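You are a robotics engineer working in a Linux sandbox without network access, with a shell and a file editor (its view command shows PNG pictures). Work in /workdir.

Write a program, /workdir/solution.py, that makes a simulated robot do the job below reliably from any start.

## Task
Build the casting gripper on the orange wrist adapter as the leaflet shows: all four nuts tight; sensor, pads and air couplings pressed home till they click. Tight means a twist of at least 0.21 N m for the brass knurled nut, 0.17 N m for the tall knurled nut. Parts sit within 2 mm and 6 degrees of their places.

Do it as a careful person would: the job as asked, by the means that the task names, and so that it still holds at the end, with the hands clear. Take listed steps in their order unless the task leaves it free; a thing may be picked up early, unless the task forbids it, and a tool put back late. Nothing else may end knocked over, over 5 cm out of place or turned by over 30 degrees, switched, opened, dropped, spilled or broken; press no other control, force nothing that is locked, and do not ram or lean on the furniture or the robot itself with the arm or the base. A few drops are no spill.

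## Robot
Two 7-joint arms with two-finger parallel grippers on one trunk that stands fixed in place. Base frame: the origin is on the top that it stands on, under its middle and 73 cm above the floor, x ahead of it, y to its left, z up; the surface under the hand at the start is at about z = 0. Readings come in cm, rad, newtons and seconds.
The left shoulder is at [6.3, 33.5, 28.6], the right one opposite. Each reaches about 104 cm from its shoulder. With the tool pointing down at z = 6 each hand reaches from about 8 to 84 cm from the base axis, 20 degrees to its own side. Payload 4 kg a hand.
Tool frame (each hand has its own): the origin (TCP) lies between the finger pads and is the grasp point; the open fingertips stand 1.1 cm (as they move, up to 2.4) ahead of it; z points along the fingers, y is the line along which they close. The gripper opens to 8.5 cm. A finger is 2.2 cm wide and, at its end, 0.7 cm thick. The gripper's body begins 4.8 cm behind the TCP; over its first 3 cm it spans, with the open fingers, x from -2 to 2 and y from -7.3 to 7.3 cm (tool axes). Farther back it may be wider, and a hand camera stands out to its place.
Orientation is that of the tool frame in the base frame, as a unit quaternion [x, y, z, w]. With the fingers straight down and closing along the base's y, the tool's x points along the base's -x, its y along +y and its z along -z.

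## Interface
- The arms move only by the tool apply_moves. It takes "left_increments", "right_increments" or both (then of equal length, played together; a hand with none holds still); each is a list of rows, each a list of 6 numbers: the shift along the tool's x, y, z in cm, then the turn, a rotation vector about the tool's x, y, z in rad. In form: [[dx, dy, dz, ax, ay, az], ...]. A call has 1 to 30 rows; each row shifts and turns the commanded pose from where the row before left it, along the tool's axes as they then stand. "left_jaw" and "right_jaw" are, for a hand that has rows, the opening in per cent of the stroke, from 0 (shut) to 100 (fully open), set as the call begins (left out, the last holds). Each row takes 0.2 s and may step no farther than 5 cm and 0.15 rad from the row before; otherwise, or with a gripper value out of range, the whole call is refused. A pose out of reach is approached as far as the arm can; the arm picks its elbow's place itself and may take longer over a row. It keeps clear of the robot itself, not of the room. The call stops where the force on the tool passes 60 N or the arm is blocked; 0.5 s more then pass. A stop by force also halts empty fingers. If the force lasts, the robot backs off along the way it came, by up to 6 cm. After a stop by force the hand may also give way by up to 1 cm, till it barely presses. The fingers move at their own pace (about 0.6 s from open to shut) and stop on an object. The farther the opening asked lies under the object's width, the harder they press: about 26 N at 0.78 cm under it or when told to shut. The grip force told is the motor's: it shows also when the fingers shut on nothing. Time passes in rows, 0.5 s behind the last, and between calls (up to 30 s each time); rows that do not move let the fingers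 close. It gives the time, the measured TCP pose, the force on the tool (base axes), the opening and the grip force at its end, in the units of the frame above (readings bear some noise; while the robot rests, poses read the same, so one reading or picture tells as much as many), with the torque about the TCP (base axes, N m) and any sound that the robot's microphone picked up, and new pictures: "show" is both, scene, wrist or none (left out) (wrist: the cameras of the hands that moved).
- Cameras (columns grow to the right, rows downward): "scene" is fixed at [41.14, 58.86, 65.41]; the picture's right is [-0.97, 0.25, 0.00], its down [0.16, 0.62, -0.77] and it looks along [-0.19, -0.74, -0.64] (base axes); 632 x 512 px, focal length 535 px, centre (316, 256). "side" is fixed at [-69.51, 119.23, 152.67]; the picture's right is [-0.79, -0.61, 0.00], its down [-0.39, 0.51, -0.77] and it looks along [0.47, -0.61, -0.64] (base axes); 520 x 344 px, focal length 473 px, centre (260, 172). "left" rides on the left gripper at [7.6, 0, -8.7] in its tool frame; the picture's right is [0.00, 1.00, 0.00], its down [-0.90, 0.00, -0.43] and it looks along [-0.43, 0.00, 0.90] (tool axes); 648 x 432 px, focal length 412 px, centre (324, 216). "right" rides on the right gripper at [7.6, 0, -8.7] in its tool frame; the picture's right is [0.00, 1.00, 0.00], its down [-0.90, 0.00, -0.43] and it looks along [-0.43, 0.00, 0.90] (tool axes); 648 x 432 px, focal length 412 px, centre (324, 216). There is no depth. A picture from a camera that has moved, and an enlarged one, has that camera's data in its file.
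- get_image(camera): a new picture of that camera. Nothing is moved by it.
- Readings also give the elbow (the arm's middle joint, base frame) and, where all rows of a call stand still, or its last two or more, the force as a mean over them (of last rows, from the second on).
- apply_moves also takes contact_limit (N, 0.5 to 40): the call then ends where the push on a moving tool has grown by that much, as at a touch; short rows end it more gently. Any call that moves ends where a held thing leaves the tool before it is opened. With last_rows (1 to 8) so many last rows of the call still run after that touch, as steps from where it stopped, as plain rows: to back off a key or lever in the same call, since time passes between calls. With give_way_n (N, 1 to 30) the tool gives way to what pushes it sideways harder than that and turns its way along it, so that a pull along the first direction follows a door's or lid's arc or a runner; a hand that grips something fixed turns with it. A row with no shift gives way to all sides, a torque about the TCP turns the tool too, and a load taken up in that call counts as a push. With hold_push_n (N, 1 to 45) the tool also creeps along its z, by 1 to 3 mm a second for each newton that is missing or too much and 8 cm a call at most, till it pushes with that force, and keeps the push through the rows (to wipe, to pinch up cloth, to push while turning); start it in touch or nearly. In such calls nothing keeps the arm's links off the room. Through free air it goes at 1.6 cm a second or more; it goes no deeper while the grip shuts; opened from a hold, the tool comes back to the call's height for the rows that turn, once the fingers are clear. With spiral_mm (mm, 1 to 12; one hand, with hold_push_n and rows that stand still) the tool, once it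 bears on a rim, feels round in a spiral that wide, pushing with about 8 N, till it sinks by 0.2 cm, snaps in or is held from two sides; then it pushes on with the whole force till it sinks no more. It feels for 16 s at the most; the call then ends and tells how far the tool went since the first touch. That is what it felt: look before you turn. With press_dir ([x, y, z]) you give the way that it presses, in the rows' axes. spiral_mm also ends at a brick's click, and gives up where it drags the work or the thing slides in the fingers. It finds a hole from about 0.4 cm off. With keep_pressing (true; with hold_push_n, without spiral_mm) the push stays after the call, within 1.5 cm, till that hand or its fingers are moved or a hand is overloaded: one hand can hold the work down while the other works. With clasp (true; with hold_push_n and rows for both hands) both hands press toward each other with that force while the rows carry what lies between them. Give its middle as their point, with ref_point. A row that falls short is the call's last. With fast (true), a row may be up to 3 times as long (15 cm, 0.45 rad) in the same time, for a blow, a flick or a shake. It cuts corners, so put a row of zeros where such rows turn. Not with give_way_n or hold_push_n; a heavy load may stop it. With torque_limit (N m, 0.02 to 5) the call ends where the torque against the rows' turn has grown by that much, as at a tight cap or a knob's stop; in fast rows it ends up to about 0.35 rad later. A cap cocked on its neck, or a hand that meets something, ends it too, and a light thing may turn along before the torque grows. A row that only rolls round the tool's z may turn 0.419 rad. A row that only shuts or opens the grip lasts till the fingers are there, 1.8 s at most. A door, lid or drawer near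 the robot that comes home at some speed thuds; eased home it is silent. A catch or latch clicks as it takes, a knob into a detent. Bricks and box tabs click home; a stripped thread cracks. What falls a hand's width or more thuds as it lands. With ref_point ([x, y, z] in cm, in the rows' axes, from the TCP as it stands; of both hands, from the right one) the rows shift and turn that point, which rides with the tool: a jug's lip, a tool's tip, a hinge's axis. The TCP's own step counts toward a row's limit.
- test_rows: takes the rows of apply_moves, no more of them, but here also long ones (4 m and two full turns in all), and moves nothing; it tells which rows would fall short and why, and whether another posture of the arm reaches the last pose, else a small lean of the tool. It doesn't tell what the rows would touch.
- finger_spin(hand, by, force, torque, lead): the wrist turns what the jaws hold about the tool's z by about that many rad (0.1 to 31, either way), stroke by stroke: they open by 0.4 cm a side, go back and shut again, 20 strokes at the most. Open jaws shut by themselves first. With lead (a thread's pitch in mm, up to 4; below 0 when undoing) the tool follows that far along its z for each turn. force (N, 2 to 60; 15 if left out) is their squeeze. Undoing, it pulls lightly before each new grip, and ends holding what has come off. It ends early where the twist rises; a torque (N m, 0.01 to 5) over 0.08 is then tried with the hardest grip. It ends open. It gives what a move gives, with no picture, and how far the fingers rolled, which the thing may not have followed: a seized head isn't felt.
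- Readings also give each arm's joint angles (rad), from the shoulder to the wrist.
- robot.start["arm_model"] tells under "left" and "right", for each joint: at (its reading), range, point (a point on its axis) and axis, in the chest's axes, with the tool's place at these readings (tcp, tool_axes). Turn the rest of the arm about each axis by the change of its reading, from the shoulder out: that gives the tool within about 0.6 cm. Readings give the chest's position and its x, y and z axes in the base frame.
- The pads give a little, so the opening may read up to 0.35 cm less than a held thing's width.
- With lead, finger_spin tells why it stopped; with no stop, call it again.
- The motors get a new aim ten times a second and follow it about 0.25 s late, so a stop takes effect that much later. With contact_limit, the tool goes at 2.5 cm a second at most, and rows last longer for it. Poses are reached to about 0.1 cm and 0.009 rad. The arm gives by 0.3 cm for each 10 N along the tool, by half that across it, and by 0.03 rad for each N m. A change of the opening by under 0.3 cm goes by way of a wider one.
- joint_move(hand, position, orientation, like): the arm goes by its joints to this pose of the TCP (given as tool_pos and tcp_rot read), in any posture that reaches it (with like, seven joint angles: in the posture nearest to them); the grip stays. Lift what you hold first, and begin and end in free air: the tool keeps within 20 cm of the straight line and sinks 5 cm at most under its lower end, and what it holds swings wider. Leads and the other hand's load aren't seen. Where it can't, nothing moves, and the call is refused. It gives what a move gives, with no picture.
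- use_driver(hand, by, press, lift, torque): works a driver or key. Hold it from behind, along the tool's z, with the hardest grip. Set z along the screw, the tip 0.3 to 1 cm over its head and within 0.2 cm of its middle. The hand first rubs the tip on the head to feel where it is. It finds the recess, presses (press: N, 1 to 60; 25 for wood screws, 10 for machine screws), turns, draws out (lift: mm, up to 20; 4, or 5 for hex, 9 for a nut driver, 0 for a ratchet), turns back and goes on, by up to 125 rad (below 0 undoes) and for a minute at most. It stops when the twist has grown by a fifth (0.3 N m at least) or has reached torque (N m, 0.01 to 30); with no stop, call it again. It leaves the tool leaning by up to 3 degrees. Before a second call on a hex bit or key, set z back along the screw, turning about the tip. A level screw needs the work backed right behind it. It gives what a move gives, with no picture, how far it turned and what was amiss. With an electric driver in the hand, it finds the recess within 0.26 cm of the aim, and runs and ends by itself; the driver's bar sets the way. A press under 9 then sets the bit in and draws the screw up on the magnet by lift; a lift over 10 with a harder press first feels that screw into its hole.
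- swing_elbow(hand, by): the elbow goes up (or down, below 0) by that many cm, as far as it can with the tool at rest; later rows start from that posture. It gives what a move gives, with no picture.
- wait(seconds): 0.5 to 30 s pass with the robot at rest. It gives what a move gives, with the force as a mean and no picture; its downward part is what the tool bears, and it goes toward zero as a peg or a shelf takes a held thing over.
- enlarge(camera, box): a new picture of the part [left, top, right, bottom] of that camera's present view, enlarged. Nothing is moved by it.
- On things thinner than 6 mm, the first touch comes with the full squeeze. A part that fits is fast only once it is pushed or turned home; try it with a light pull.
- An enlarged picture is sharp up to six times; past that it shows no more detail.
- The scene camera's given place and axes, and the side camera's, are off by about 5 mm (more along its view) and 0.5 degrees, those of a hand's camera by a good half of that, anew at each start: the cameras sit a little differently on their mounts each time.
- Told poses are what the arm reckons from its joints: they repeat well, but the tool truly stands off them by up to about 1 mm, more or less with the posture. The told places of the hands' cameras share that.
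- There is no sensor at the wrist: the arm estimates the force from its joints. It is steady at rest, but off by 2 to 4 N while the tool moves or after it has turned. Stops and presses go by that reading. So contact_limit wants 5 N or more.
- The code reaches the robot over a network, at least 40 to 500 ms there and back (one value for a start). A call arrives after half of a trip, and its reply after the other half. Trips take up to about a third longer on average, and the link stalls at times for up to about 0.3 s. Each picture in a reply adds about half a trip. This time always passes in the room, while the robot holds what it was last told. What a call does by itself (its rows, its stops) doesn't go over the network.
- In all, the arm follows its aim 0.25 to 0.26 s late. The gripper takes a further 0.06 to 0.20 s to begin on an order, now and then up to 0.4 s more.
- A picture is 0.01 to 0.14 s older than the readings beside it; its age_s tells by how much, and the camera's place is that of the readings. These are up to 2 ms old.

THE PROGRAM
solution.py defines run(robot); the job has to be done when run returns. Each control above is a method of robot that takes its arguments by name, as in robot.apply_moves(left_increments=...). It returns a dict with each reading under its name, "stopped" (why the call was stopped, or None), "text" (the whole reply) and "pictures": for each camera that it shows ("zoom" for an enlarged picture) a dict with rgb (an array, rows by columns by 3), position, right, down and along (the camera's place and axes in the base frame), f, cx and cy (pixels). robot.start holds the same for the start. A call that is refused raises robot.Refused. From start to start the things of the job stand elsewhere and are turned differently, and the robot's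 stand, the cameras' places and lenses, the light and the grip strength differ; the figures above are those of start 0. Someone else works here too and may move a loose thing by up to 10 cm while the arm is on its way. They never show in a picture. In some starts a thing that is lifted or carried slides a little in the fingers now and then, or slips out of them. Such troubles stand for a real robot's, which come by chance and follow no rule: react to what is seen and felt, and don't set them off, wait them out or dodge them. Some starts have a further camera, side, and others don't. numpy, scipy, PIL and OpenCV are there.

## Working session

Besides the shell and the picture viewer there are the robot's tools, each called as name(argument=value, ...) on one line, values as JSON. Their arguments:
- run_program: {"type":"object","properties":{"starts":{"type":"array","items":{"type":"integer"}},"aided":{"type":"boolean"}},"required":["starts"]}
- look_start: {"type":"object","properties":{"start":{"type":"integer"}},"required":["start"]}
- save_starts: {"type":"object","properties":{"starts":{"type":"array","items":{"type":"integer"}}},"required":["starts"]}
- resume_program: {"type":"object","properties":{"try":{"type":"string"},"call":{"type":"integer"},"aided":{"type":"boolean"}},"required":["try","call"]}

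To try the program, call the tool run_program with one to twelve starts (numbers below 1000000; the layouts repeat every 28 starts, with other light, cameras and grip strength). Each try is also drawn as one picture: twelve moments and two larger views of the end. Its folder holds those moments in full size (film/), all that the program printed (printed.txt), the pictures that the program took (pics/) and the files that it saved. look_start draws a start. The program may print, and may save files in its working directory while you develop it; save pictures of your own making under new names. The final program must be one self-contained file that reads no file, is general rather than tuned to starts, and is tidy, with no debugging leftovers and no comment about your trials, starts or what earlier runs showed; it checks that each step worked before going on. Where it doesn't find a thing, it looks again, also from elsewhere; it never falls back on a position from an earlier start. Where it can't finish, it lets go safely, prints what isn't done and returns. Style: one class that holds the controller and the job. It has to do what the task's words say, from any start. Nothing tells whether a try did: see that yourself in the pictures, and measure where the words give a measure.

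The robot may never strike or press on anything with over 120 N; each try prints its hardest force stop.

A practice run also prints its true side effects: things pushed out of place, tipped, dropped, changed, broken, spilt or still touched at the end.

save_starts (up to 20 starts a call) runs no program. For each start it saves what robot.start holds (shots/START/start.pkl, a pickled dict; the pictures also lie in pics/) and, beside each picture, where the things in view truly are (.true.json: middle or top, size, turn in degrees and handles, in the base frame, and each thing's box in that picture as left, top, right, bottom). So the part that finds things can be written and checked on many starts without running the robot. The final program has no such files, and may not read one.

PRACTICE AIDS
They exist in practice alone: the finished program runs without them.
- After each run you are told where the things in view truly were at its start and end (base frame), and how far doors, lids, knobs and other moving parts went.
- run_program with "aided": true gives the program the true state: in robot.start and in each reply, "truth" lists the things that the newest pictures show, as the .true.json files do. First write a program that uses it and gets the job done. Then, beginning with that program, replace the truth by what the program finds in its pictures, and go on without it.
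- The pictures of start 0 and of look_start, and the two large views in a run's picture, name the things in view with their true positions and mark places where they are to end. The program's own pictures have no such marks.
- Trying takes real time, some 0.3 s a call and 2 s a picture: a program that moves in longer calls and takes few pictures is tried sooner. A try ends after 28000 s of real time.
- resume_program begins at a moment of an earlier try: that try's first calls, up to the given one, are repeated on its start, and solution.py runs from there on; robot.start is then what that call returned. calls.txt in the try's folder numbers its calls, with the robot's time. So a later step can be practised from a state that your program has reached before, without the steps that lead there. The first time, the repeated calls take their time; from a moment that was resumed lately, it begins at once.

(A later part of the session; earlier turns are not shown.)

```bash
cd /workdir/dev; cat p0_head.py p1_shapes.py p2_parts.py
```

```text
"""Builds the casting gripper on the orange wrist adapter, step by step as the leaflet shows.

Lengths are in cm, angles in rad and forces in N. A pose is a 4 x 4 matrix in the base frame.
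"""
import functools
import itertools
from types import SimpleNamespace as Record

import cv2
import numpy as np
from scipy.spatial.distance import cdist
from scipy.spatial.transform import Rotation

HANDS = ("left", "right")
OTHER = dict(zip(HANDS, HANDS[::-1]))
EX, EY, EZ = np.eye(3)


# ---------------------------------------------------------------- poses

def unit(v):
    v = np.asarray(v, float)
    return v / np.maximum(np.linalg.norm(v, axis=-1, keepdims=True), 1e-12)


def turn(vector):
    return Rotation.from_rotvec(np.array(vector, float)).as_matrix()


def turn_vector(matrix):
    return Rotation.from_matrix(matrix).as_rotvec()


def angle(a, b):
    return np.arccos(np.clip(np.sum(unit(a) * unit(b), axis=-1), -1, 1))


def heading(a):
    return np.array([np.cos(a), np.sin(a), 0.0])


def pose(place=(0, 0, 0), axes=None):
    result = np.eye(4)
    result[:3, 3] = place
    if axes is not None:
        result[:3, :3] = axes
    return result


def shifted(frame, by):
    return pose(by) @ frame


def inverse(frame):
    return pose(-frame[:3, 3] @ frame[:3, :3], frame[:3, :3].T)


def carry(frame, points):
    """Points of a frame, in the frame's parent."""
    return np.asarray(points) @ frame[:3, :3].T + frame[:3, 3]


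def local(frame, points):
    """Points of the frame's parent, in the frame."""
    return (np.asarray(points) - frame[:3, 3]) @ frame[:3, :3]


def axes_from(z, x):
    """Axes with this z, and with x as near to the given one as can be."""
    z = unit(z)
    y = np.cross(z, x)
    y = unit(y if np.linalg.norm(y) > 1e-6 else np.cross(z, np.roll(z, 1) + [0.1, 0.2, 0.3]))
    return np.column_stack([np.cross(y, z), y, z])


def line(start, end, step=4.8, swing=0.145):
    """Evenly spaced poses that lead straight from one pose to another."""
    shift, vector = end[:3, 3] - start[:3, 3], turn_vector(start[:3, :3].T @ end[:3, :3])
    count = int(max(np.linalg.norm(shift) / step, np.linalg.norm(vector) / swing)) + 1
    return [pose(start[:3, 3] + shift * k / count, start[:3, :3] @ turn(vector * k / count))
            for k in range(1, count + 1)]


def through(poses, **pace):
    """Poses that lead from the first of these through all the others."""
    return [step for start, end in zip(poses, poses[1:]) for step in line(start, end, **pace)]


def backed(frame, by):
    return frame @ pose((0, 0, -by))


def apart(a, b):
    """The distance between two poses, and the angle between them."""
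    return np.linalg.norm(a[:3, 3] - b[:3, 3]), np.linalg.norm(turn_vector(a[:3, :3].T @ b[:3, :3]))


def rows_along(start, path):
    steps = [inverse(a) @ b for a, b in zip([start] + list(path), path)]
    return [[float(v) for v in (*s[:3, 3], *turn_vector(s[:3, :3]))] for s in steps]


# ---------------------------------------------------------------- arms

def read_arm(start, hand):
    """The arm's chain of joints in the base frame, stretched straight up."""
    told = start["arm_model"][hand]
    chest = pose(start["chest position"], np.array(start["chest axes"]).T)
    arm = Record(points=carry(chest, told["point"]), axes=unit(np.array(told["axis"]) @ chest[:3, :3].T),
                 tool=chest @ pose(told["tcp"], np.array(told["tool_axes"]).T), limit=np.array(told["range"]))
    tool, points, axes = forward(arm, -np.array([told["at"]]))
    arm.tool, arm.points, arm.axes = tool[0], points[0], axes[0]
    arm.tool[:3, :3] = turn(turn_vector(arm.tool[:3, :3]))
    arm.shoulder = np.append(arm.points[0, :2], arm.points[1, 2])
    arm.lengths = np.diff([*arm.points[1::2, 2], arm.tool[2, 3]])
    return arm


def forward(arm, joints):
    """Tool poses, joint places and joint axes for rows of joint angles."""
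    count = len(joints)
    links = np.tile(np.eye(4), (count, 7, 1, 1))
    links[..., :3, :3] = turn((joints[..., None] * arm.axes).reshape(-1, 3)).reshape(count, 7, 3, 3)
    links[..., :3, 3] = arm.points - np.einsum("njab,jb->nja", links[..., :3, :3], arm.points)
    for j in range(1, 7):
        links[:, j] = links[:, j - 1] @ links[:, j]
    points = np.einsum("njab,jb->nja", links[..., :3, :3], arm.points) + links[..., :3, 3]
    return links[:, 6] @ arm.tool, points, np.einsum("njab,jb->nja", links[..., :3, :3], arm.axes)


def approach(arm, joints, goals, rounds):
    """Moves the joints toward the goals by least change, as the arm does; also tells what is left."""
    for _ in range(rounds):
        tools, points, axes = forward(arm, joints)
        miss = np.hstack([(goals[:, :3, 3] - tools[:, :3, 3]) / 100,
                          turn_vector(goals[:, :3, :3] @ tools[:, :3, :3].transpose(0, 2, 1))])
        rates = np.concatenate([np.cross(axes, tools[:, None, :3, 3] - points) / 100, axes], axis=2)
        gain = np.linalg.solve(rates.transpose(0, 2, 1) @ rates + 1e-6 * np.eye(6), miss[..., None])
        joints = joints + np.clip((rates @ gain)[..., 0], -0.5, 0.5)
    return joints, np.linalg.norm(miss, axis=1)


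def joint_room(arm, joints):
    """How far the joints stay from their ends; the elbow's angle, which the pose alone decides, needs less room."""
    return (np.minimum(joints - arm.limit[:, 0], arm.limit[:, 1] - joints) * [1, 1, 1, 3, 1, 1, 1]).min(axis=-1)


def postures(arm, goals):
    """Elbow-up joint angles for each goal, and how far they stay from the joints' ends (below 0: no posture)."""
    goals = np.asarray(goals)
    upper, fore, hand = arm.lengths
    wrist = goals[:, :3, 3] - hand * goals[:, :3, 2] - arm.shoulder
    reach = np.linalg.norm(wrist, axis=1)
    bend = np.arccos(np.clip((reach ** 2 - upper ** 2 - fore ** 2) / (2 * upper * fore), -0.95, 0.98))
    joints = np.zeros((len(goals), 7))
    joints[:, 0] = np.arctan2(wrist[:, 1], wrist[:, 0]) * np.sign(arm.axes[0, 2])
    joints[:, 1] = angle(wrist, EZ) - np.arctan2(fore * np.sin(bend), upper + fore * np.cos(bend))
    joints[:, 3] = bend
    left = arm.tool[:3, :3] @ forward(arm, joints)[0][:, :3, :3].transpose(0, 2, 1) @ goals[:, :3, :3] @ arm.tool[:3, :3].T
    joints[:, 4] = np.arctan2(left[:, 1, 2], left[:, 0, 2]) * np.sign(arm.axes[4, 2])
    joints[:, 5] = np.arccos(np.clip(left[:, 2, 2], -1, 1))
    joints[:, 6] = np.arctan2(left[:, 2, 1], -left[:, 2, 0]) * np.sign(arm.axes[6, 2])
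    mirrored = np.abs(joints[:, 4]) > np.where(joints[:, 5] < 0.7, np.pi / 2, 2.2)
    roll = joints[:, 4] - np.pi * np.sign(joints[:, 4]) * mirrored
    roll = np.clip(roll, -3 * joints[:, 5], 3 * joints[:, 5])
    joints[:, 6] = (joints[:, 6] + joints[:, 4] - roll + np.pi) % (2 * np.pi) - np.pi
    joints[:, 4], joints[:, 5] = roll, np.where(mirrored, -joints[:, 5], joints[:, 5])
    joints, miss = approach(arm, joints, goals, 4)
    room = np.minimum(joint_room(arm, joints), joints[:, 3] - 0.35)
    return joints, np.where(miss < 2e-3, room, -1.0)


def follow(arm, joints, path):
    """The joint angles that the arm passes along a path of poses, and the worst that it misses one by."""
    passed, worst = [np.asarray(joints)], 0.0
    for goal in path:
        reached, miss = approach(arm, passed[-1][None], goal[None], 3)
        passed, worst = passed + [reached[0]], max(worst, miss[0])
    return np.array(passed), worst


def sweep(arm, start, end):
    """The poses that the tool passes while all joints turn evenly, a row apart."""
    shares = np.linspace(0, 1, 25)
    tools = forward(arm, start + shares[:, None] * (end - start))[0]
    turns = np.linalg.norm(turn_vector(tools[1:, :3, :3] @ tools[:-1, :3, :3].transpose(0, 2, 1)), axis=1)
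    rows = np.append(0, np.cumsum(np.maximum(np.linalg.norm(np.diff(tools[:, :3, 3], axis=0), axis=1) / 4.6, turns / 0.14)))
    shares = np.interp(np.linspace(0, rows[-1], int(rows[-1]) + 2)[1:], rows, shares)
    return list(forward(arm, start + shares[:, None] * (end - start))[0])


# ---------------------------------------------------------------- shapes

def block(x, y, z, colour):
    return Record(low=np.array([x[0], y[0], z[0]], float), high=np.array([x[1], y[1], z[1]], float),
                  profile=None, colour=colour)


def turned(profile, colour, x=0.0, y=0.0):
    """A round solid about z, from (radius, height) pairs going up; the colour None makes it a hole."""
    profile = np.array(profile, float)
    profile[:, 1] += np.arange(len(profile)) * 1e-6
    radius = profile[:, 0].max()
    return Record(low=np.array([x - radius, y - radius, profile[0, 1]]), profile=profile, colour=colour,
                  high=np.array([x + radius, y + radius, profile[-1, 1]]), at=np.array([x, y, 0.0]))


def rod(radius, bottom, top, colour, x=0.0, y=0.0, bevel=(0, 0)):
    lower = [(radius - bevel[0], bottom)] * bool(bevel[0]) + [(radius, bottom + bevel[0])]
    upper = [(radius, top - bevel[1])] + [(radius - bevel[1], top)] * bool(bevel[1])
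    return turned(lower + upper, colour, x, y)


def face_gaps(solid, points):
    x, y, z = points[..., 0], points[..., 1], points[..., 2]
    height = np.maximum(solid.low[2] - z, z - solid.high[2])
    if solid.profile is not None:
        return height, np.hypot(x - solid.at[0], y - solid.at[1]) - np.interp(z, solid.profile[:, 1], solid.profile[:, 0])
    return height, np.maximum(solid.low[0] - x, x - solid.high[0]), np.maximum(solid.low[1] - y, y - solid.high[1])


def solid_gap(solid, points):
    """About how far points lie outside a solid; below 0 inside."""
    return functools.reduce(np.maximum, face_gaps(solid, points))


def solid_distance(solid, points):
    gaps = np.array(face_gaps(solid, points))
    return np.linalg.norm(np.maximum(gaps, 0), axis=0) + np.minimum(gaps.max(axis=0), 0)


def shape_gap(shape, points):
    gap = np.min([solid_gap(solid, points) for solid in shape.solids], axis=0)
    for hole in shape.holes:
        gap = np.maximum(gap, -solid_gap(hole, points))
    return gap


def solid_edges(solid, spacing):
    """Points along a solid's edges, with the edges' directions and the length that each point stands for."""
    if solid.profile is not None:
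        for radius, z in solid.profile:
            count = max(12, int(2 * np.pi * radius / spacing))
            a = (np.arange(count) + 0.5) * 2 * np.pi / count
            yield (solid.at + np.column_stack([radius * np.cos(a), radius * np.sin(a), np.full(count, z)]),
                   np.column_stack([-np.sin(a), np.cos(a), np.zeros(count)]), 2 * np.pi * radius / count)
        return
    size = solid.high - solid.low
    for axis, a, b in itertools.product(range(3), (0, 1), (0, 1)):
        count = max(2, int(size[axis] / (spacing * max(1, size[axis] / 8))))
        share = np.roll(np.column_stack([(np.arange(count) + 0.5) / count, np.full(count, a), np.full(count, b)]), axis, 1)
        yield solid.low + share * size, np.tile(np.eye(3)[axis], (count, 1)), size[axis] / count


def make_shape(*pieces, spacing=0.22):
    """A thing made of solids and holes, with the edges that can show on it."""
    shape = Record(solids=[p for p in pieces if p.colour], holes=[p for p in pieces if not p.colour], spacing=spacing)
    shape.low = np.min([s.low for s in shape.solids], axis=0)
    shape.high = np.max([s.high for s in shape.solids], axis=0)
    shape.middle, shape.radius = (shape.low + shape.high) / 2, np.linalg.norm(shape.high - shape.low) / 2
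    for solid in shape.solids:
        solid.rim = np.vstack([run[0] for run in solid_edges(solid, min(spacing, 0.5))])
    runs = [run for piece in pieces for run in solid_edges(piece, spacing)]
    points, ways = np.vstack([r[0] for r in runs]), np.vstack([r[1] for r in runs])
    lengths = np.concatenate([np.full(len(r[0]), r[2]) for r in runs])
    side = unit(np.cross(ways, [0.31, 0.17, 0.93]))
    a = np.arange(24)[:, None, None] * np.pi / 12
    around = points + 0.012 * (np.cos(a) * side + np.sin(a) * np.cross(ways, side))
    inside = shape_gap(shape, around) < 0
    colours = np.array([s.colour for s in shape.solids])[np.argmin([solid_gap(s, around) for s in shape.solids], axis=0)]
    mixed = [len(set(c[i])) > 1 for c, i in zip(colours.T, inside.T)]
    filled = inside.sum(axis=0)
    real = (filled > 0) & (filled < 24) & ((np.abs(filled - 12) > 1) | mixed)
    first = np.sort(np.unique(points[real].round(2), axis=0, return_index=True)[1])
    shape.points, shape.ways, shape.lengths = points[real][first], ways[real][first], lengths[real][first]
    return shape


def thing(shape, frame, kind=None):
    return Record(shape=shape, frame=frame, kind=kind)


def middle_of(item):
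    return carry(item.frame, item.shape.middle)


def tilt_of(item):
    return angle(item.frame[:3, 2], EZ)


def is_level(item):
    return abs(item.frame[2, 2]) > 1 - 1e-9


def outline_edges(shape, eye):
    """The lines where the round faces of a shape turn away from the eye."""
    points, ways, lengths = [np.zeros((0, 3))], [np.zeros((0, 3))], [np.zeros(0)]
    for solid in shape.solids:
        if solid.profile is None:
            continue
        x, y, z = eye - solid.at
        for (r0, z0), (r1, z1) in zip(solid.profile, solid.profile[1:]):
            lean = (r0 + (r1 - r0) / (z1 - z0) * (z - z0)) / max(np.hypot(x, y), 1e-6)
            if z1 - z0 < 0.15 or abs(lean) >= 1:
                continue
            count = int((z1 - z0) / shape.spacing) + 1
            for sign in (-1, 1):
                out = heading(np.arctan2(y, x) + sign * np.arccos(lean))
                start, run = solid.at + r0 * out + z0 * EZ, (r1 - r0) * out + (z1 - z0) * EZ
                points.append(start + np.outer((np.arange(count) + 0.5) / count, run))
                ways.append(np.tile(unit(run), (count, 1)))
                lengths.append(np.full(count, np.linalg.norm(run) / count))
    points, ways, lengths = np.vstack(points), np.vstack(ways), np.concatenate(lengths)
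    keep = np.abs(shape_gap(shape, points)) < 0.01
    return points[keep], ways[keep], lengths[keep]


def hidden(shape, points, eye):
    """Which points the shape hides from the eye, all in the shape's frame."""
    result = np.zeros(len(points), bool)
    rays = unit(eye - points)
    scale = 1 / np.where(np.abs(rays) < 1e-9, 1e-9, rays)
    for solid in shape.solids:
        a, b = (solid.low + 0.008 - points) * scale, (solid.high - 0.008 - points) * scale
        near, far = np.maximum(np.minimum(a, b).max(axis=1), 0.015), np.maximum(a, b).min(axis=1)
        hit = np.flatnonzero((far > near) & ~result)
        if len(hit):
            along = near[hit, None] + (far - near)[hit, None] * np.linspace(0.1, 0.98, 10) ** 2
            probes = points[hit, None] + along[..., None] * rays[hit, None]
            inside = solid_gap(solid, probes) < -0.004
            for hole in shape.holes:
                inside &= solid_gap(hole, probes) > 0.004
            result[hit] = inside.any(axis=1)
    return result


def shown_edges(shape, frame, eye, screens=()):
    """Edge points of a placed shape that the eye sees past the shape itself and past the screens."""
    own_eye = local(frame, eye)
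    points, ways, lengths = (np.concatenate(pair) for pair in
                             zip((shape.points, shape.ways, shape.lengths), outline_edges(shape, own_eye)))
    keep = ~hidden(shape, points, own_eye)
    points, ways, lengths = carry(frame, points[keep]), ways[keep] @ frame[:3, :3].T, lengths[keep]
    for screen in screens:
        keep = ~hidden(screen.shape, local(screen.frame, points), local(screen.frame, eye))
        points, ways, lengths = points[keep], ways[keep], lengths[keep]
    return points, ways, lengths


# ---------------------------------------------------------------- the things of the job

def bore(radius, bottom, top, x=0.0, y=0.0, flare=0.0):
    ends = [(radius + flare, bottom - 0.005), (radius + flare, top + 0.005)]
    return turned([ends[0], *[(radius, bottom + flare), (radius, top - flare)] * bool(flare), ends[1]], None, x, y)


def coupling_shape(colour):
    return make_shape(rod(0.61, 0, 1.02, "metal", bevel=(0.12, 0)), rod(0.84, 1.02, 1.87, "metal"), rod(0.87, 1.87, 3.02, colour),
                      rod(0.7, 3.02, 3.33, colour), bore(0.4, 2.8, 3.33))


PLATE, BAR, STUD, PORT, FLANGE, JAW = 0.83, 5.2, 11.8, np.array([-5.6, 3.2]), 0.68, 4.2
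ADAPTER = make_shape(
    block((-7.45, 7.45), (-8.45, 8.45), (0, PLATE), "orange"), rod(5.6, PLATE, 3.2, "orange", bevel=(0, 0.3)),
    rod(4.5, 3.2, 3.84, "metal"), block((-3, 3), (-13.8, 13.8), (3.84, BAR), "metal"), bore(1.31, BAR - 0.6, BAR),
    block((-7.98, -3), (-5.47, 5.47), (3.3, BAR), "black"),
    *(piece for side, colour in ((1, "blue"), (-1, "red")) for piece in (
        rod(0.29, BAR, 7.25, "metal", 0, side * STUD), rod(1.32, BAR - 0.5, BAR + 0.004, colour, *PORT * [1, side]),
        bore(0.63, BAR - 1.1, BAR + 0.004, *PORT * [1, side]),
        *(rod(0.57, PLATE, 1.1, "metal", x, side * 7) for x in (-6, 6)))), spacing=0.35)
TABLE = make_shape(block((-100, 200), (-200, 200), (-50, 0), "table"), spacing=4)
WALLS = make_shape(block((37, 90), (-200, 200), (0, 200), "wall"), block((-100, 90), (-99, -59.5), (0, 200), "wall"), spacing=4)
NEIGHBOUR = make_shape(block((-18, 14), (47.5, 75), (0, 6.5), "others"), spacing=4)
CLUTTER = make_shape(block((-100, 200), (-200, 200), (-50, 5.5), "others"), spacing=4)
HALO = make_shape(block((-9, 5), (-15, 15), (-20, 4.5), "others"), spacing=4)
LEAFLET = make_shape(block((0, 25), (-22.2, 22.2), (0, 29.7), "paper"), spacing=4)
LEAFLET_FACE = make_shape(block((0, 0.02), (-21, 21), (0, 29.7), "paper"), spacing=0.2)
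LEAFLET_ZONE = make_shape(block((0, 25), (-38, 38), (0, 30), "paper"), spacing=4)
LEAFLET_LEAN = turn(0.47 * EY)
BOARD = make_shape(block((-12, 12), (-7.5, 7.5), (0, 1.5), "board"), spacing=0.3)
SHAPES = {
    "ring": make_shape(rod(1.24, 0, 1.24, "brass", bevel=(0.1, 0.1)), bore(0.79, 0, 1.24, flare=0.1)),
    "body": make_shape(
        block((-2, 2), (-13, 13), (0, FLANGE), "blue"), block((-2.2, 2.2), (-8, 8), (FLANGE, 3.4), "blue"),
        rod(1.16, 2.9, 3.404, "yellow"), bore(0.62, 2.4, 3.404),
        *(piece for side in (1, -1) for piece in (
            bore(0.33, 0, FLANGE, 0, side * STUD), block((-1.39, 1.39), sorted((side * 1.83, side * 7.78)), (3.4, JAW), "metal"),
            rod(0.29, JAW, 4.96, "metal", 0, side * 4.6), rod(0.29, JAW, 6.4, "metal", 0, side * 6.4))), spacing=0.3),
    "brass nut": make_shape(rod(0.71, 0, 0.75, "brass"), rod(1.36, 0.75, 1.98, "brass"), bore(0.38, 0, 1.98)),
    "sensor": make_shape(rod(0.59, 0, 1.05, "metal", bevel=(0.1, 0)), rod(0.73, 1.05, 2.8, "yellow", bevel=(0, 0.15))),
    "finger": make_shape(block((0, 5.8), (-1.2, 1.2), (0, 0.8), "metal"), block((0, 1.8), (-1.2, 1.2), (0.8, 3.5), "metal"),
                         rod(0.4, 3.5, 4.4, "metal", 0.9, bevel=(0, 0.1)), bore(0.34, 0, 0.8, 2.9), bore(0.34, 0, 0.8, 4.7)),
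    "tall nut": make_shape(rod(0.71, 0, 2.52, "black"), rod(1.21, 2.52, 3.75, "black"), bore(0.38, 0, 3.75)),
    "pad": make_shape(rod(1.1, 0, 1, "seam"), turned([(1.1, 1), (1.1, 1.6), (0.7, 2.1)], "white"), bore(0.44, 0, 1)),
    "blue coupling": coupling_shape("blue"),
    "red coupling": coupling_shape("red"),
}

# How a part is held: its width between the fingers, the height of its waist, that of the fingertips while it is fitted,
# and the slant from which it surely rocks back upright.
# How it goes in: how high over its place it meets the rim, how high it bears once it has entered, and what makes it fast.
KINDS = {
    "ring": Record(width=2.48, waist=0.62, tip=0.62, rocks=0.3, rim=0.6, entered=0.0, twist=None, clicks=False),
    "body": Record(width=4.4, waist=2.0, tip=1.2, rocks=0.0, rim=2.05, entered=0.0, twist=None, clicks=False),
    "brass nut": Record(width=2.74, waist=1.38, tip=0.85, rocks=0.13, rim=1.37, entered=0.6, twist=0.21, clicks=False),
    "sensor": Record(width=1.5, waist=1.9, tip=1.3, rocks=0.0, rim=1.0, entered=0.4, twist=None, clicks=True),
    "finger": Record(width=2.4, waist=2.0, tip=0.3, rocks=0.13, rim=2.2, entered=0.0, twist=None, clicks=False),
    "tall nut": Record(width=2.48, waist=3.15, tip=2.7, rocks=0.0, rim=1.4, entered=0.6, twist=0.17, clicks=False),
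    "pad": Record(width=2.2, waist=0.8, tip=0.35, rocks=0.26, rim=0.9, entered=0.4, twist=None, clicks=True),
    "blue coupling": Record(width=1.8, waist=2.2, tip=1.7, rocks=0.0, rim=1.0, entered=0.5, twist=None, clicks=True),
    "red coupling": Record(width=1.8, waist=2.2, tip=1.7, rocks=0.0, rim=1.0, entered=0.5, twist=None, clicks=True),
}
THREAD_PITCH = 0.1
FREE_RUN = 35.0
ROLL_STEP = 0.24
ROUNDS = 12


def leaflet_steps():
    """The parts in the leaflet's order, each with its seat on the adapter (host None) or on the part of an earlier step."""
    steps = [("ring", None, pose((0, 0, BAR - 0.6))), ("body", None, pose((0, 0, BAR))),
             *(("brass nut", None, pose((0, side * STUD, BAR + FLANGE))) for side in (1, -1)),
             ("sensor", 1, pose((0, 0, 2.4))),
             *(("finger", 1, pose((0, side * 1.7, JAW), turn(side * np.pi / 2 * EZ))) for side in (1, -1)),
             *(("tall nut", 1, pose((0, side * 6.4, JAW + 0.8))) for side in (1, -1)),
             *(("pad", finger, pose((0.9, 0, 3.5))) for finger in (5, 6)),
             ("blue coupling", None, pose((*PORT, BAR - 1))), ("red coupling", None, pose((*PORT * [1, -1], BAR - 1)))]
    return [Record(number=k, kind=kind, host=host, seat=seat, part=None) for k, (kind, host, seat) in enumerate(steps)]
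```

```bash
cd /workdir/dev; cat p3_vision.py p4_space.py
```

```text
# ---------------------------------------------------------------- pictures

OPPONENT = np.array([[0.333, 0.333, 0.333], [0.7, -0.7, 0.0], [0.4, 0.4, -0.8]], np.float32)


def true_camera(told, error):
    return shifted(told @ error.mount, error.offset) if error else told


def faintness(power):
    """How faint an edge may be and still stand out from the grain."""
    return max(0.009, 2.5 * float(np.sqrt(np.median(power))))


def edge_layer(rgb, scale):
    """A picture with fewer pixels: its tones and its edges, as strength and doubled direction."""
    rgb = cv2.resize(rgb.astype(np.float32), None, fx=1 / scale, fy=1 / scale, interpolation=cv2.INTER_AREA)
    tones = np.log(cv2.GaussianBlur(rgb, (0, 0), 0.8) + 25) @ OPPONENT.T
    gx, gy = (cv2.Sobel(tones, cv2.CV_32F, *order, scale=1 / 8) for order in ((1, 0), (0, 1)))
    edges = cv2.GaussianBlur(np.dstack([(gx * gx - gy * gy).sum(axis=2), 2 * (gx * gy).sum(axis=2)]), (0, 0), 0.6)
    power = np.linalg.norm(edges, axis=2)
    return Record(scale=scale, tones=tones, edges=edges, power=power, faint=faintness(power))


def layer_for(view, pixels):
    """The coarsest layer whose pixels span no more than so many of the view's."""
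    return view.layers[int(np.clip(np.log2(pixels), 0, len(view.layers) - 1))]


def make_view(picture, hand=None, error=None):
    told = pose(picture["position"], np.column_stack([picture[k] for k in ("right", "down", "along")]))
    told[:3, :3] = turn(turn_vector(told[:3, :3]))
    view = Record(rgb=picture["rgb"], told=told, camera=true_camera(told, error), hand=hand, screens=[], f=picture["f"],
                  doubt=0.0, centre=np.array([picture["cx"], picture["cy"]]) - 0.5, size=np.array(picture["rgb"].shape[1::-1]))
    view.layers = [edge_layer(view.rgb, scale) for scale in (1, 2, 4)]
    view.tones = view.layers[0].tones
    return view


def project(view, points):
    seen = local(view.camera, points)
    depth = np.maximum(seen[..., 2], 0.5)
    return seen[..., :2] / depth[..., None] * view.f + view.centre, depth


def in_picture(view, pixels, border=2):
    return np.all((pixels > border) & (pixels < view.size - 1 - border), axis=-1)


def sight(view, pixels):
    pixels = np.asarray(pixels, float)
    rays = np.concatenate([(pixels - view.centre) / view.f, np.ones(pixels.shape[:-1] + (1,))], axis=-1)
    return unit(rays @ view.camera[:3, :3].T)


def on_level(view, pixels, z):
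    """Where the lines of sight through pixels meet the level z."""
    rays, eye = sight(view, pixels), view.camera[:3, 3]
    return eye + rays * ((z - eye[2]) / np.minimum(rays[..., 2:], -1e-3))


def sample(image, pixels):
    grid = pixels.astype(np.float32).reshape(len(pixels), -1, 2)
    values = cv2.remap(image, grid, None, cv2.INTER_LINEAR)
    return values.reshape(pixels.shape[:-1] + image.shape[2:])


def drawn_edges(view, shape, frame, screens=()):
    """The shape's edges as the view shows them: points, pixels, normals in the picture, lengths in cm, depths."""
    points, ways, lengths = shown_edges(shape, frame, view.camera[:3, 3], [*view.screens, *screens])
    pixels, depth = project(view, points)
    run = (project(view, points + 0.01 * ways)[0] - pixels) * (100 * depth / view.f)[:, None]
    keep = in_picture(view, pixels) & (np.linalg.norm(run, axis=1) > 0.15)
    return Record(points=points[keep], pixels=pixels[keep], normals=unit(run[keep])[:, ::-1] * [1, -1],
                  lengths=(lengths * np.minimum(np.linalg.norm(run, axis=1), 1))[keep], depth=depth[keep])


def doubled(normals):
    return np.stack([normals[..., 0] ** 2 - normals[..., 1] ** 2, 2 * normals[..., 0] * normals[..., 1]], axis=-1)


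def nearest_edges(view, drawn, reach):
    """For each drawn point, how many pixels off the best edge within reach lies, and how clear it is (0 to 1)."""
    span = max(2.0, reach * view.f / np.median(drawn.depth))
    layer = layer_for(view, span / 2.5)
    span /= layer.scale
    steps = np.arange(-int(span) - 1, int(span) + 2)
    probes = (drawn.pixels[:, None] + 0.5) / layer.scale - 0.5 + steps[:, None] * drawn.normals[:, None]
    along = 1.5 * drawn.normals[:, None, ::-1] * [1, -1]
    field = sum(sample(layer.edges, probes + k * along) for k in (-1, 0, 1)) / 3
    power = np.sqrt(np.maximum(np.sum(field * doubled(drawn.normals)[:, None], axis=2), 0))
    before, peak, after = power[:, :-2], power[:, 1:-1], power[:, 2:]
    clear = peak ** 2 / (peak ** 2 + layer.faint ** 2) * ((peak >= before) & (peak > after))
    best = np.argmax(clear * peak ** 0.3 * np.exp(-(steps[1:-1] / span) ** 2), axis=1)
    before, peak, after, clear = (a[np.arange(len(best)), best] for a in (before, peak, after, clear))
    between = np.clip((after - before) / np.maximum(2 * (2 * peak - before - after), 1e-9), -0.5, 0.5)
    return (steps[1:-1][best] + between) * layer.scale, np.maximum(1.25 * clear - 0.25, 0)


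def edge_terms(view, shape, frame, reach, screens=()):
    """How far (cm) the picture's edges lie from the shape's, along which directions, and how much each counts."""
    drawn, reach = drawn_edges(view, shape, frame, screens), max(reach, view.doubt)
    if len(drawn.points) < 4:
        return None
    offsets, clear = nearest_edges(view, drawn, reach)
    slant = np.sum(drawn.normals * (drawn.pixels - view.centre), axis=1) / view.f
    drawn.across = np.column_stack([drawn.normals, -slant]) @ view.camera[:3, :3].T
    drawn.miss = offsets * drawn.depth / view.f
    drawn.scale = np.maximum(reach / 2, 0.8 * drawn.depth / view.f)
    drawn.match = clear / (1 + (drawn.miss / drawn.scale) ** 2) ** 2
    drawn.weight = drawn.match * drawn.lengths / drawn.scale ** 2
    return drawn


def moved(frame, change, about):
    return pose(about + change[:3], turn(change[3:])) @ shifted(frame, -about)


def best_motion(items, views, reaches, slack, screens=(), axes=np.eye(3)):
    """The motion that lays the items' edges on those in the views; slack is how far it may shift and turn, along axes."""
    basis = np.kron(np.eye(2), axes)
    hold = basis @ np.diag(1 / np.square(slack)) @ basis.T
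    total, motion = np.zeros(6), np.eye(4)
    for reach in reaches:
        now = [thing(item.shape, motion @ item.frame) for item in items]
        middle, normal, pull = middle_of(now[0]), hold.copy(), -hold @ total
        for view, item in itertools.product(views, now):
            terms = edge_terms(view, item.shape, item.frame, reach, [*screens, *(t for t in now if t is not item)])
            if terms:
                rates = np.hstack([terms.across, np.cross(terms.points - middle, terms.across)])
                normal += rates.T @ (rates * terms.weight[:, None])
                pull += rates.T @ (terms.miss * terms.weight)
        change = np.linalg.solve(normal, pull)
        motion, total = moved(motion, change, middle), total + change
    return motion


def fit(shape, frame, views, reaches, slack, screens=(), axes=np.eye(3)):
    return best_motion([thing(shape, frame)], views, reaches, slack, screens, axes) @ frame


def agreement(shape, frame, views, reach=0.06, screens=()):
    """The length of the shape's edges that the views bear out, and the length that they should show."""
    terms = list(filter(None, (edge_terms(view, shape, frame, reach, screens) for view in views)))
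    return sum(t.match @ t.lengths for t in terms), sum(t.lengths.sum() for t in terms) + 1e-6


def calibrate(shape, frame, views, errors, reaches):
    """Fits a level shape together with each hand's errors: its camera's mount, and the offset of its told places."""
    hold = np.diag(1 / np.square([5, 5, 0.2] + ([0.25] * 3 + [0.007] * 3 + [0.1] * 3) * len(HANDS)))
    for reach in reaches:
        state = np.concatenate([np.zeros(3)] + [np.r_[errors[h].mount[:3, 3], turn_vector(errors[h].mount[:3, :3]),
                                                      errors[h].offset] for h in HANDS])
        normal, pull = hold.copy(), -hold @ state
        for view in views:
            terms = edge_terms(view, shape, frame, reach)
            if terms:
                rates, first = np.zeros((len(terms.miss), len(state))), 3 + 9 * HANDS.index(view.hand)
                rates[:, :3] = np.column_stack([terms.across[:, :2], np.cross(terms.points - frame[:3, 3], terms.across)[:, 2]])
                across = terms.across @ view.camera[:3, :3]
                rates[:, first:first + 9] = -np.hstack([across, np.cross(local(view.camera, terms.points), across), terms.across])
                normal += rates.T @ (rates * terms.weight[:, None])
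                pull += rates.T @ (terms.miss * terms.weight)
        change = np.linalg.solve(normal, pull)
        frame = moved(frame, np.array([*change[:2], 0, 0, 0, change[2]]), frame[:3, 3])
        for hand, step in zip(HANDS, change[3:].reshape(-1, 9)):
            errors[hand].mount = errors[hand].mount @ pose(step[:3], turn(step[3:6]))
            errors[hand].offset = errors[hand].offset + step[6:]
        for view in views:
            view.camera = true_camera(view.told, errors[view.hand])
    return frame


# ---------------------------------------------------------------- free space

CAMERA = pose((7.63, 0, -8.68), axes_from((-0.43, 0, 0.903), EY))
WIDE_OPEN = 8.5
FAR = 6.0
SELF_GAP = 1.5


def tool_by_camera(camera, tool, error):
    """The tool's pose from its camera's told pose, which is the steadier reading.

    Learns on the way how the two readings differ: by a bias in the base frame, and by the camera's place on the hand.
    """
    error.pairs.append((np.hstack([np.eye(3), tool[:3, :3]]), (camera @ inverse(CAMERA) - tool)[:3, 3]))
    rates, differences = (np.concatenate(column) for column in zip(*error.pairs))
    error.bias, place = np.linalg.solve(rates.T @ rates + np.diag([0.02] * 3 + [0.25] * 3), rates.T @ differences).reshape(2, 3)
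    return shifted(camera @ inverse(shifted(CAMERA, place)), error.offset)


def fingertip(opening):
    """How far the fingertips stand ahead of the TCP."""
    return np.sqrt(5.7 ** 2 - (opening / 2 - 0.6) ** 2) - 3.3


def balls(start, end, radius, count):
    """A row of balls: (x, y, z, radius) for each."""
    return np.column_stack([np.linspace(start, end, count), np.full(count, radius)])


@functools.lru_cache(maxsize=None)
def hand_balls(opening):
    """Balls that fill the hand, in the tool frame; all but the fingers' have a margin added."""
    y, z = opening / 2, fingertip(opening)
    knuckle = np.array([0, 6.1 - 0.05 * (4.25 - y) ** 2, -8.3 + 0.42 * (4.25 - y)])
    finger = np.vstack([*(balls((x, y + 0.35, z - 0.35), (x, y + 0.35, z - 3.4), 0.36, 6) for x in (-0.76, 0, 0.76)),
                        balls((0, y + 0.8, z - 1.35), (0, y + 0.8, z - 3.3), 0.78, 4),
                        *(balls((x, y + 2.1, z - 4.6), knuckle + x * EX, 1.1, 4) for x in (-0.5, 0.5)),
                        *(balls((x, y + 0.7, z - 4.6), (x, 1.4, -8), 1.0, 4) for x in (-1.1, 1.1))])
    return np.vstack([finger, finger * [1, -1, 1, 1], balls((0, -1.6, -7.3), (0, 1.6, -7.3), 2.7, 3),
                      balls((0, 0, -11.5), (0, 0, -27), 5.0, 5), balls((8.1, -0.6, -9.5), (8.1, 0.6, -9.5), 2.6, 2),
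                      balls((-4.3, 0, -9.2), (-4.3, 0, -11.2), 2.7, 2), balls((6.3, -3.2, -15.7), (6.3, 3.2, -15.7), 2.9, 3)])


@functools.lru_cache(maxsize=None)
def finger_screen(opening):
    """The fingers as they block the hand camera's view, in the tool frame."""
    y, z = opening / 2, fingertip(opening)
    return make_shape(*(block((-x, x), sorted((side * (y + near), side * (y + far))), (z - back, z - front), "hand")
                        for side in (1, -1) for x, near, far, back, front in
                        ((1.2, -0.05, 0.8, 4, -0.1), (1.0, 0.5, 1.75, 4, 0.5), (2.1, -0.4, 4.2, 9, 3.4))), spacing=4)


def placed(frames, group):
    """The balls of a group for each of the frames that carry it."""
    frames = np.asarray(frames)
    centres = group[..., :3] @ frames[:, :3, :3].transpose(0, 2, 1) + frames[:, None, :3, 3]
    return np.dstack([centres, np.broadcast_to(group[..., 3], centres.shape[:2])])


def hands_at(tools, openings):
    return placed(tools, np.array([hand_balls(round(max(o, 0), 1)) for o in np.broadcast_to(openings, len(tools))]))


def part_balls(shape):
    points = shape.points[::len(shape.points) // 70 + 1]
    return np.column_stack([points, np.zeros(len(points))])


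def link_balls(arm, joints):
    """Balls along the upper arm and the forearm, six each, for rows of joint angles."""
    shoulder, elbow, wrist = forward(arm, joints)[1][:, 1::2].transpose(1, 0, 2)
    centres = np.concatenate([np.linspace(shoulder, elbow, 7)[1:], np.linspace(elbow, wrist, 7)[1:]]).transpose(1, 0, 2)
    radii = [5.5, 5.5, 5.5, 5.5, 6.0, 6.8, 6.0, 5.0, 5.0, 5.0, 5.3, 5.8]
    return np.dstack([centres, np.broadcast_to(radii, centres.shape[:2])])


def column_balls(arm):
    """The part of an arm that stays where it is."""
    return np.vstack([balls(arm.shoulder * [1, 1, 0], arm.shoulder - 9 * EZ, 5.2, 7), [[*arm.shoulder, 7.0]]])


MAST = np.vstack([balls((0, 0, 1), (0, 0, 5), 5.2, 3), balls((0, 0, 10), (-12, 0, 70), 2.4, 25),
                  *(balls((-10, y, 9.4), (6, y, 9.4), 1.9, 9) for y in (-1.4, 1.4))])


def lowest(groups):
    return (groups[..., 2] - groups[..., 3]).min(axis=-1)


def gap_to_balls(groups, others):
    """For each group of balls, how far it stays from the others."""
    distances = cdist(groups[..., :3].reshape(-1, 3), others[:, :3]) - others[:, 3]
    return (distances.min(axis=1).reshape(groups.shape[:2]) - groups[..., 3]).min(axis=1)


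def gap_to_things(groups, things):
    """For each group of balls, how far it stays from the things; FAR at the most."""
    centres, radii = groups[..., :3].reshape(-1, 3), groups[..., 3].ravel()
    gaps = np.full(len(centres), FAR)
    low, high = (centres - radii[:, None]).min(axis=0) - FAR, (centres + radii[:, None]).max(axis=0) + FAR
    for thing in things:
        middle = carry(thing.frame, thing.shape.middle)
        if np.linalg.norm(middle - np.clip(middle, low, high)) > thing.shape.radius:
            continue
        points = local(thing.frame, centres)
        near = np.flatnonzero(np.maximum(thing.shape.low - points, points - thing.shape.high).max(axis=1) - radii < gaps)
        for solid in thing.shape.solids:
            gaps[near] = np.minimum(gaps[near], solid_distance(solid, points[near]) - radii[near])
    return gaps.reshape(groups.shape[:2]).min(axis=1)


def gap_to_place(place, things, radius=0.0):
    return gap_to_things(np.array([[[*place, radius]]]), things)[0]


def viewpoint(target, azimuth, elevation, distance):
    """The tool pose whose camera sees the target clear of the fingers, looking toward azimuth and down by elevation."""
    along = heading(azimuth) * np.cos(elevation) - EZ * np.sin(elevation)
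    eye = pose(target - distance * along, axes_from(along, heading(azimuth + np.pi / 2)) @ turn(-0.175 * EX))
    return eye @ inverse(CAMERA)


def raised(frame, level):
    return shifted(frame, max(0.0, level - frame[2, 3]) * EZ)
```

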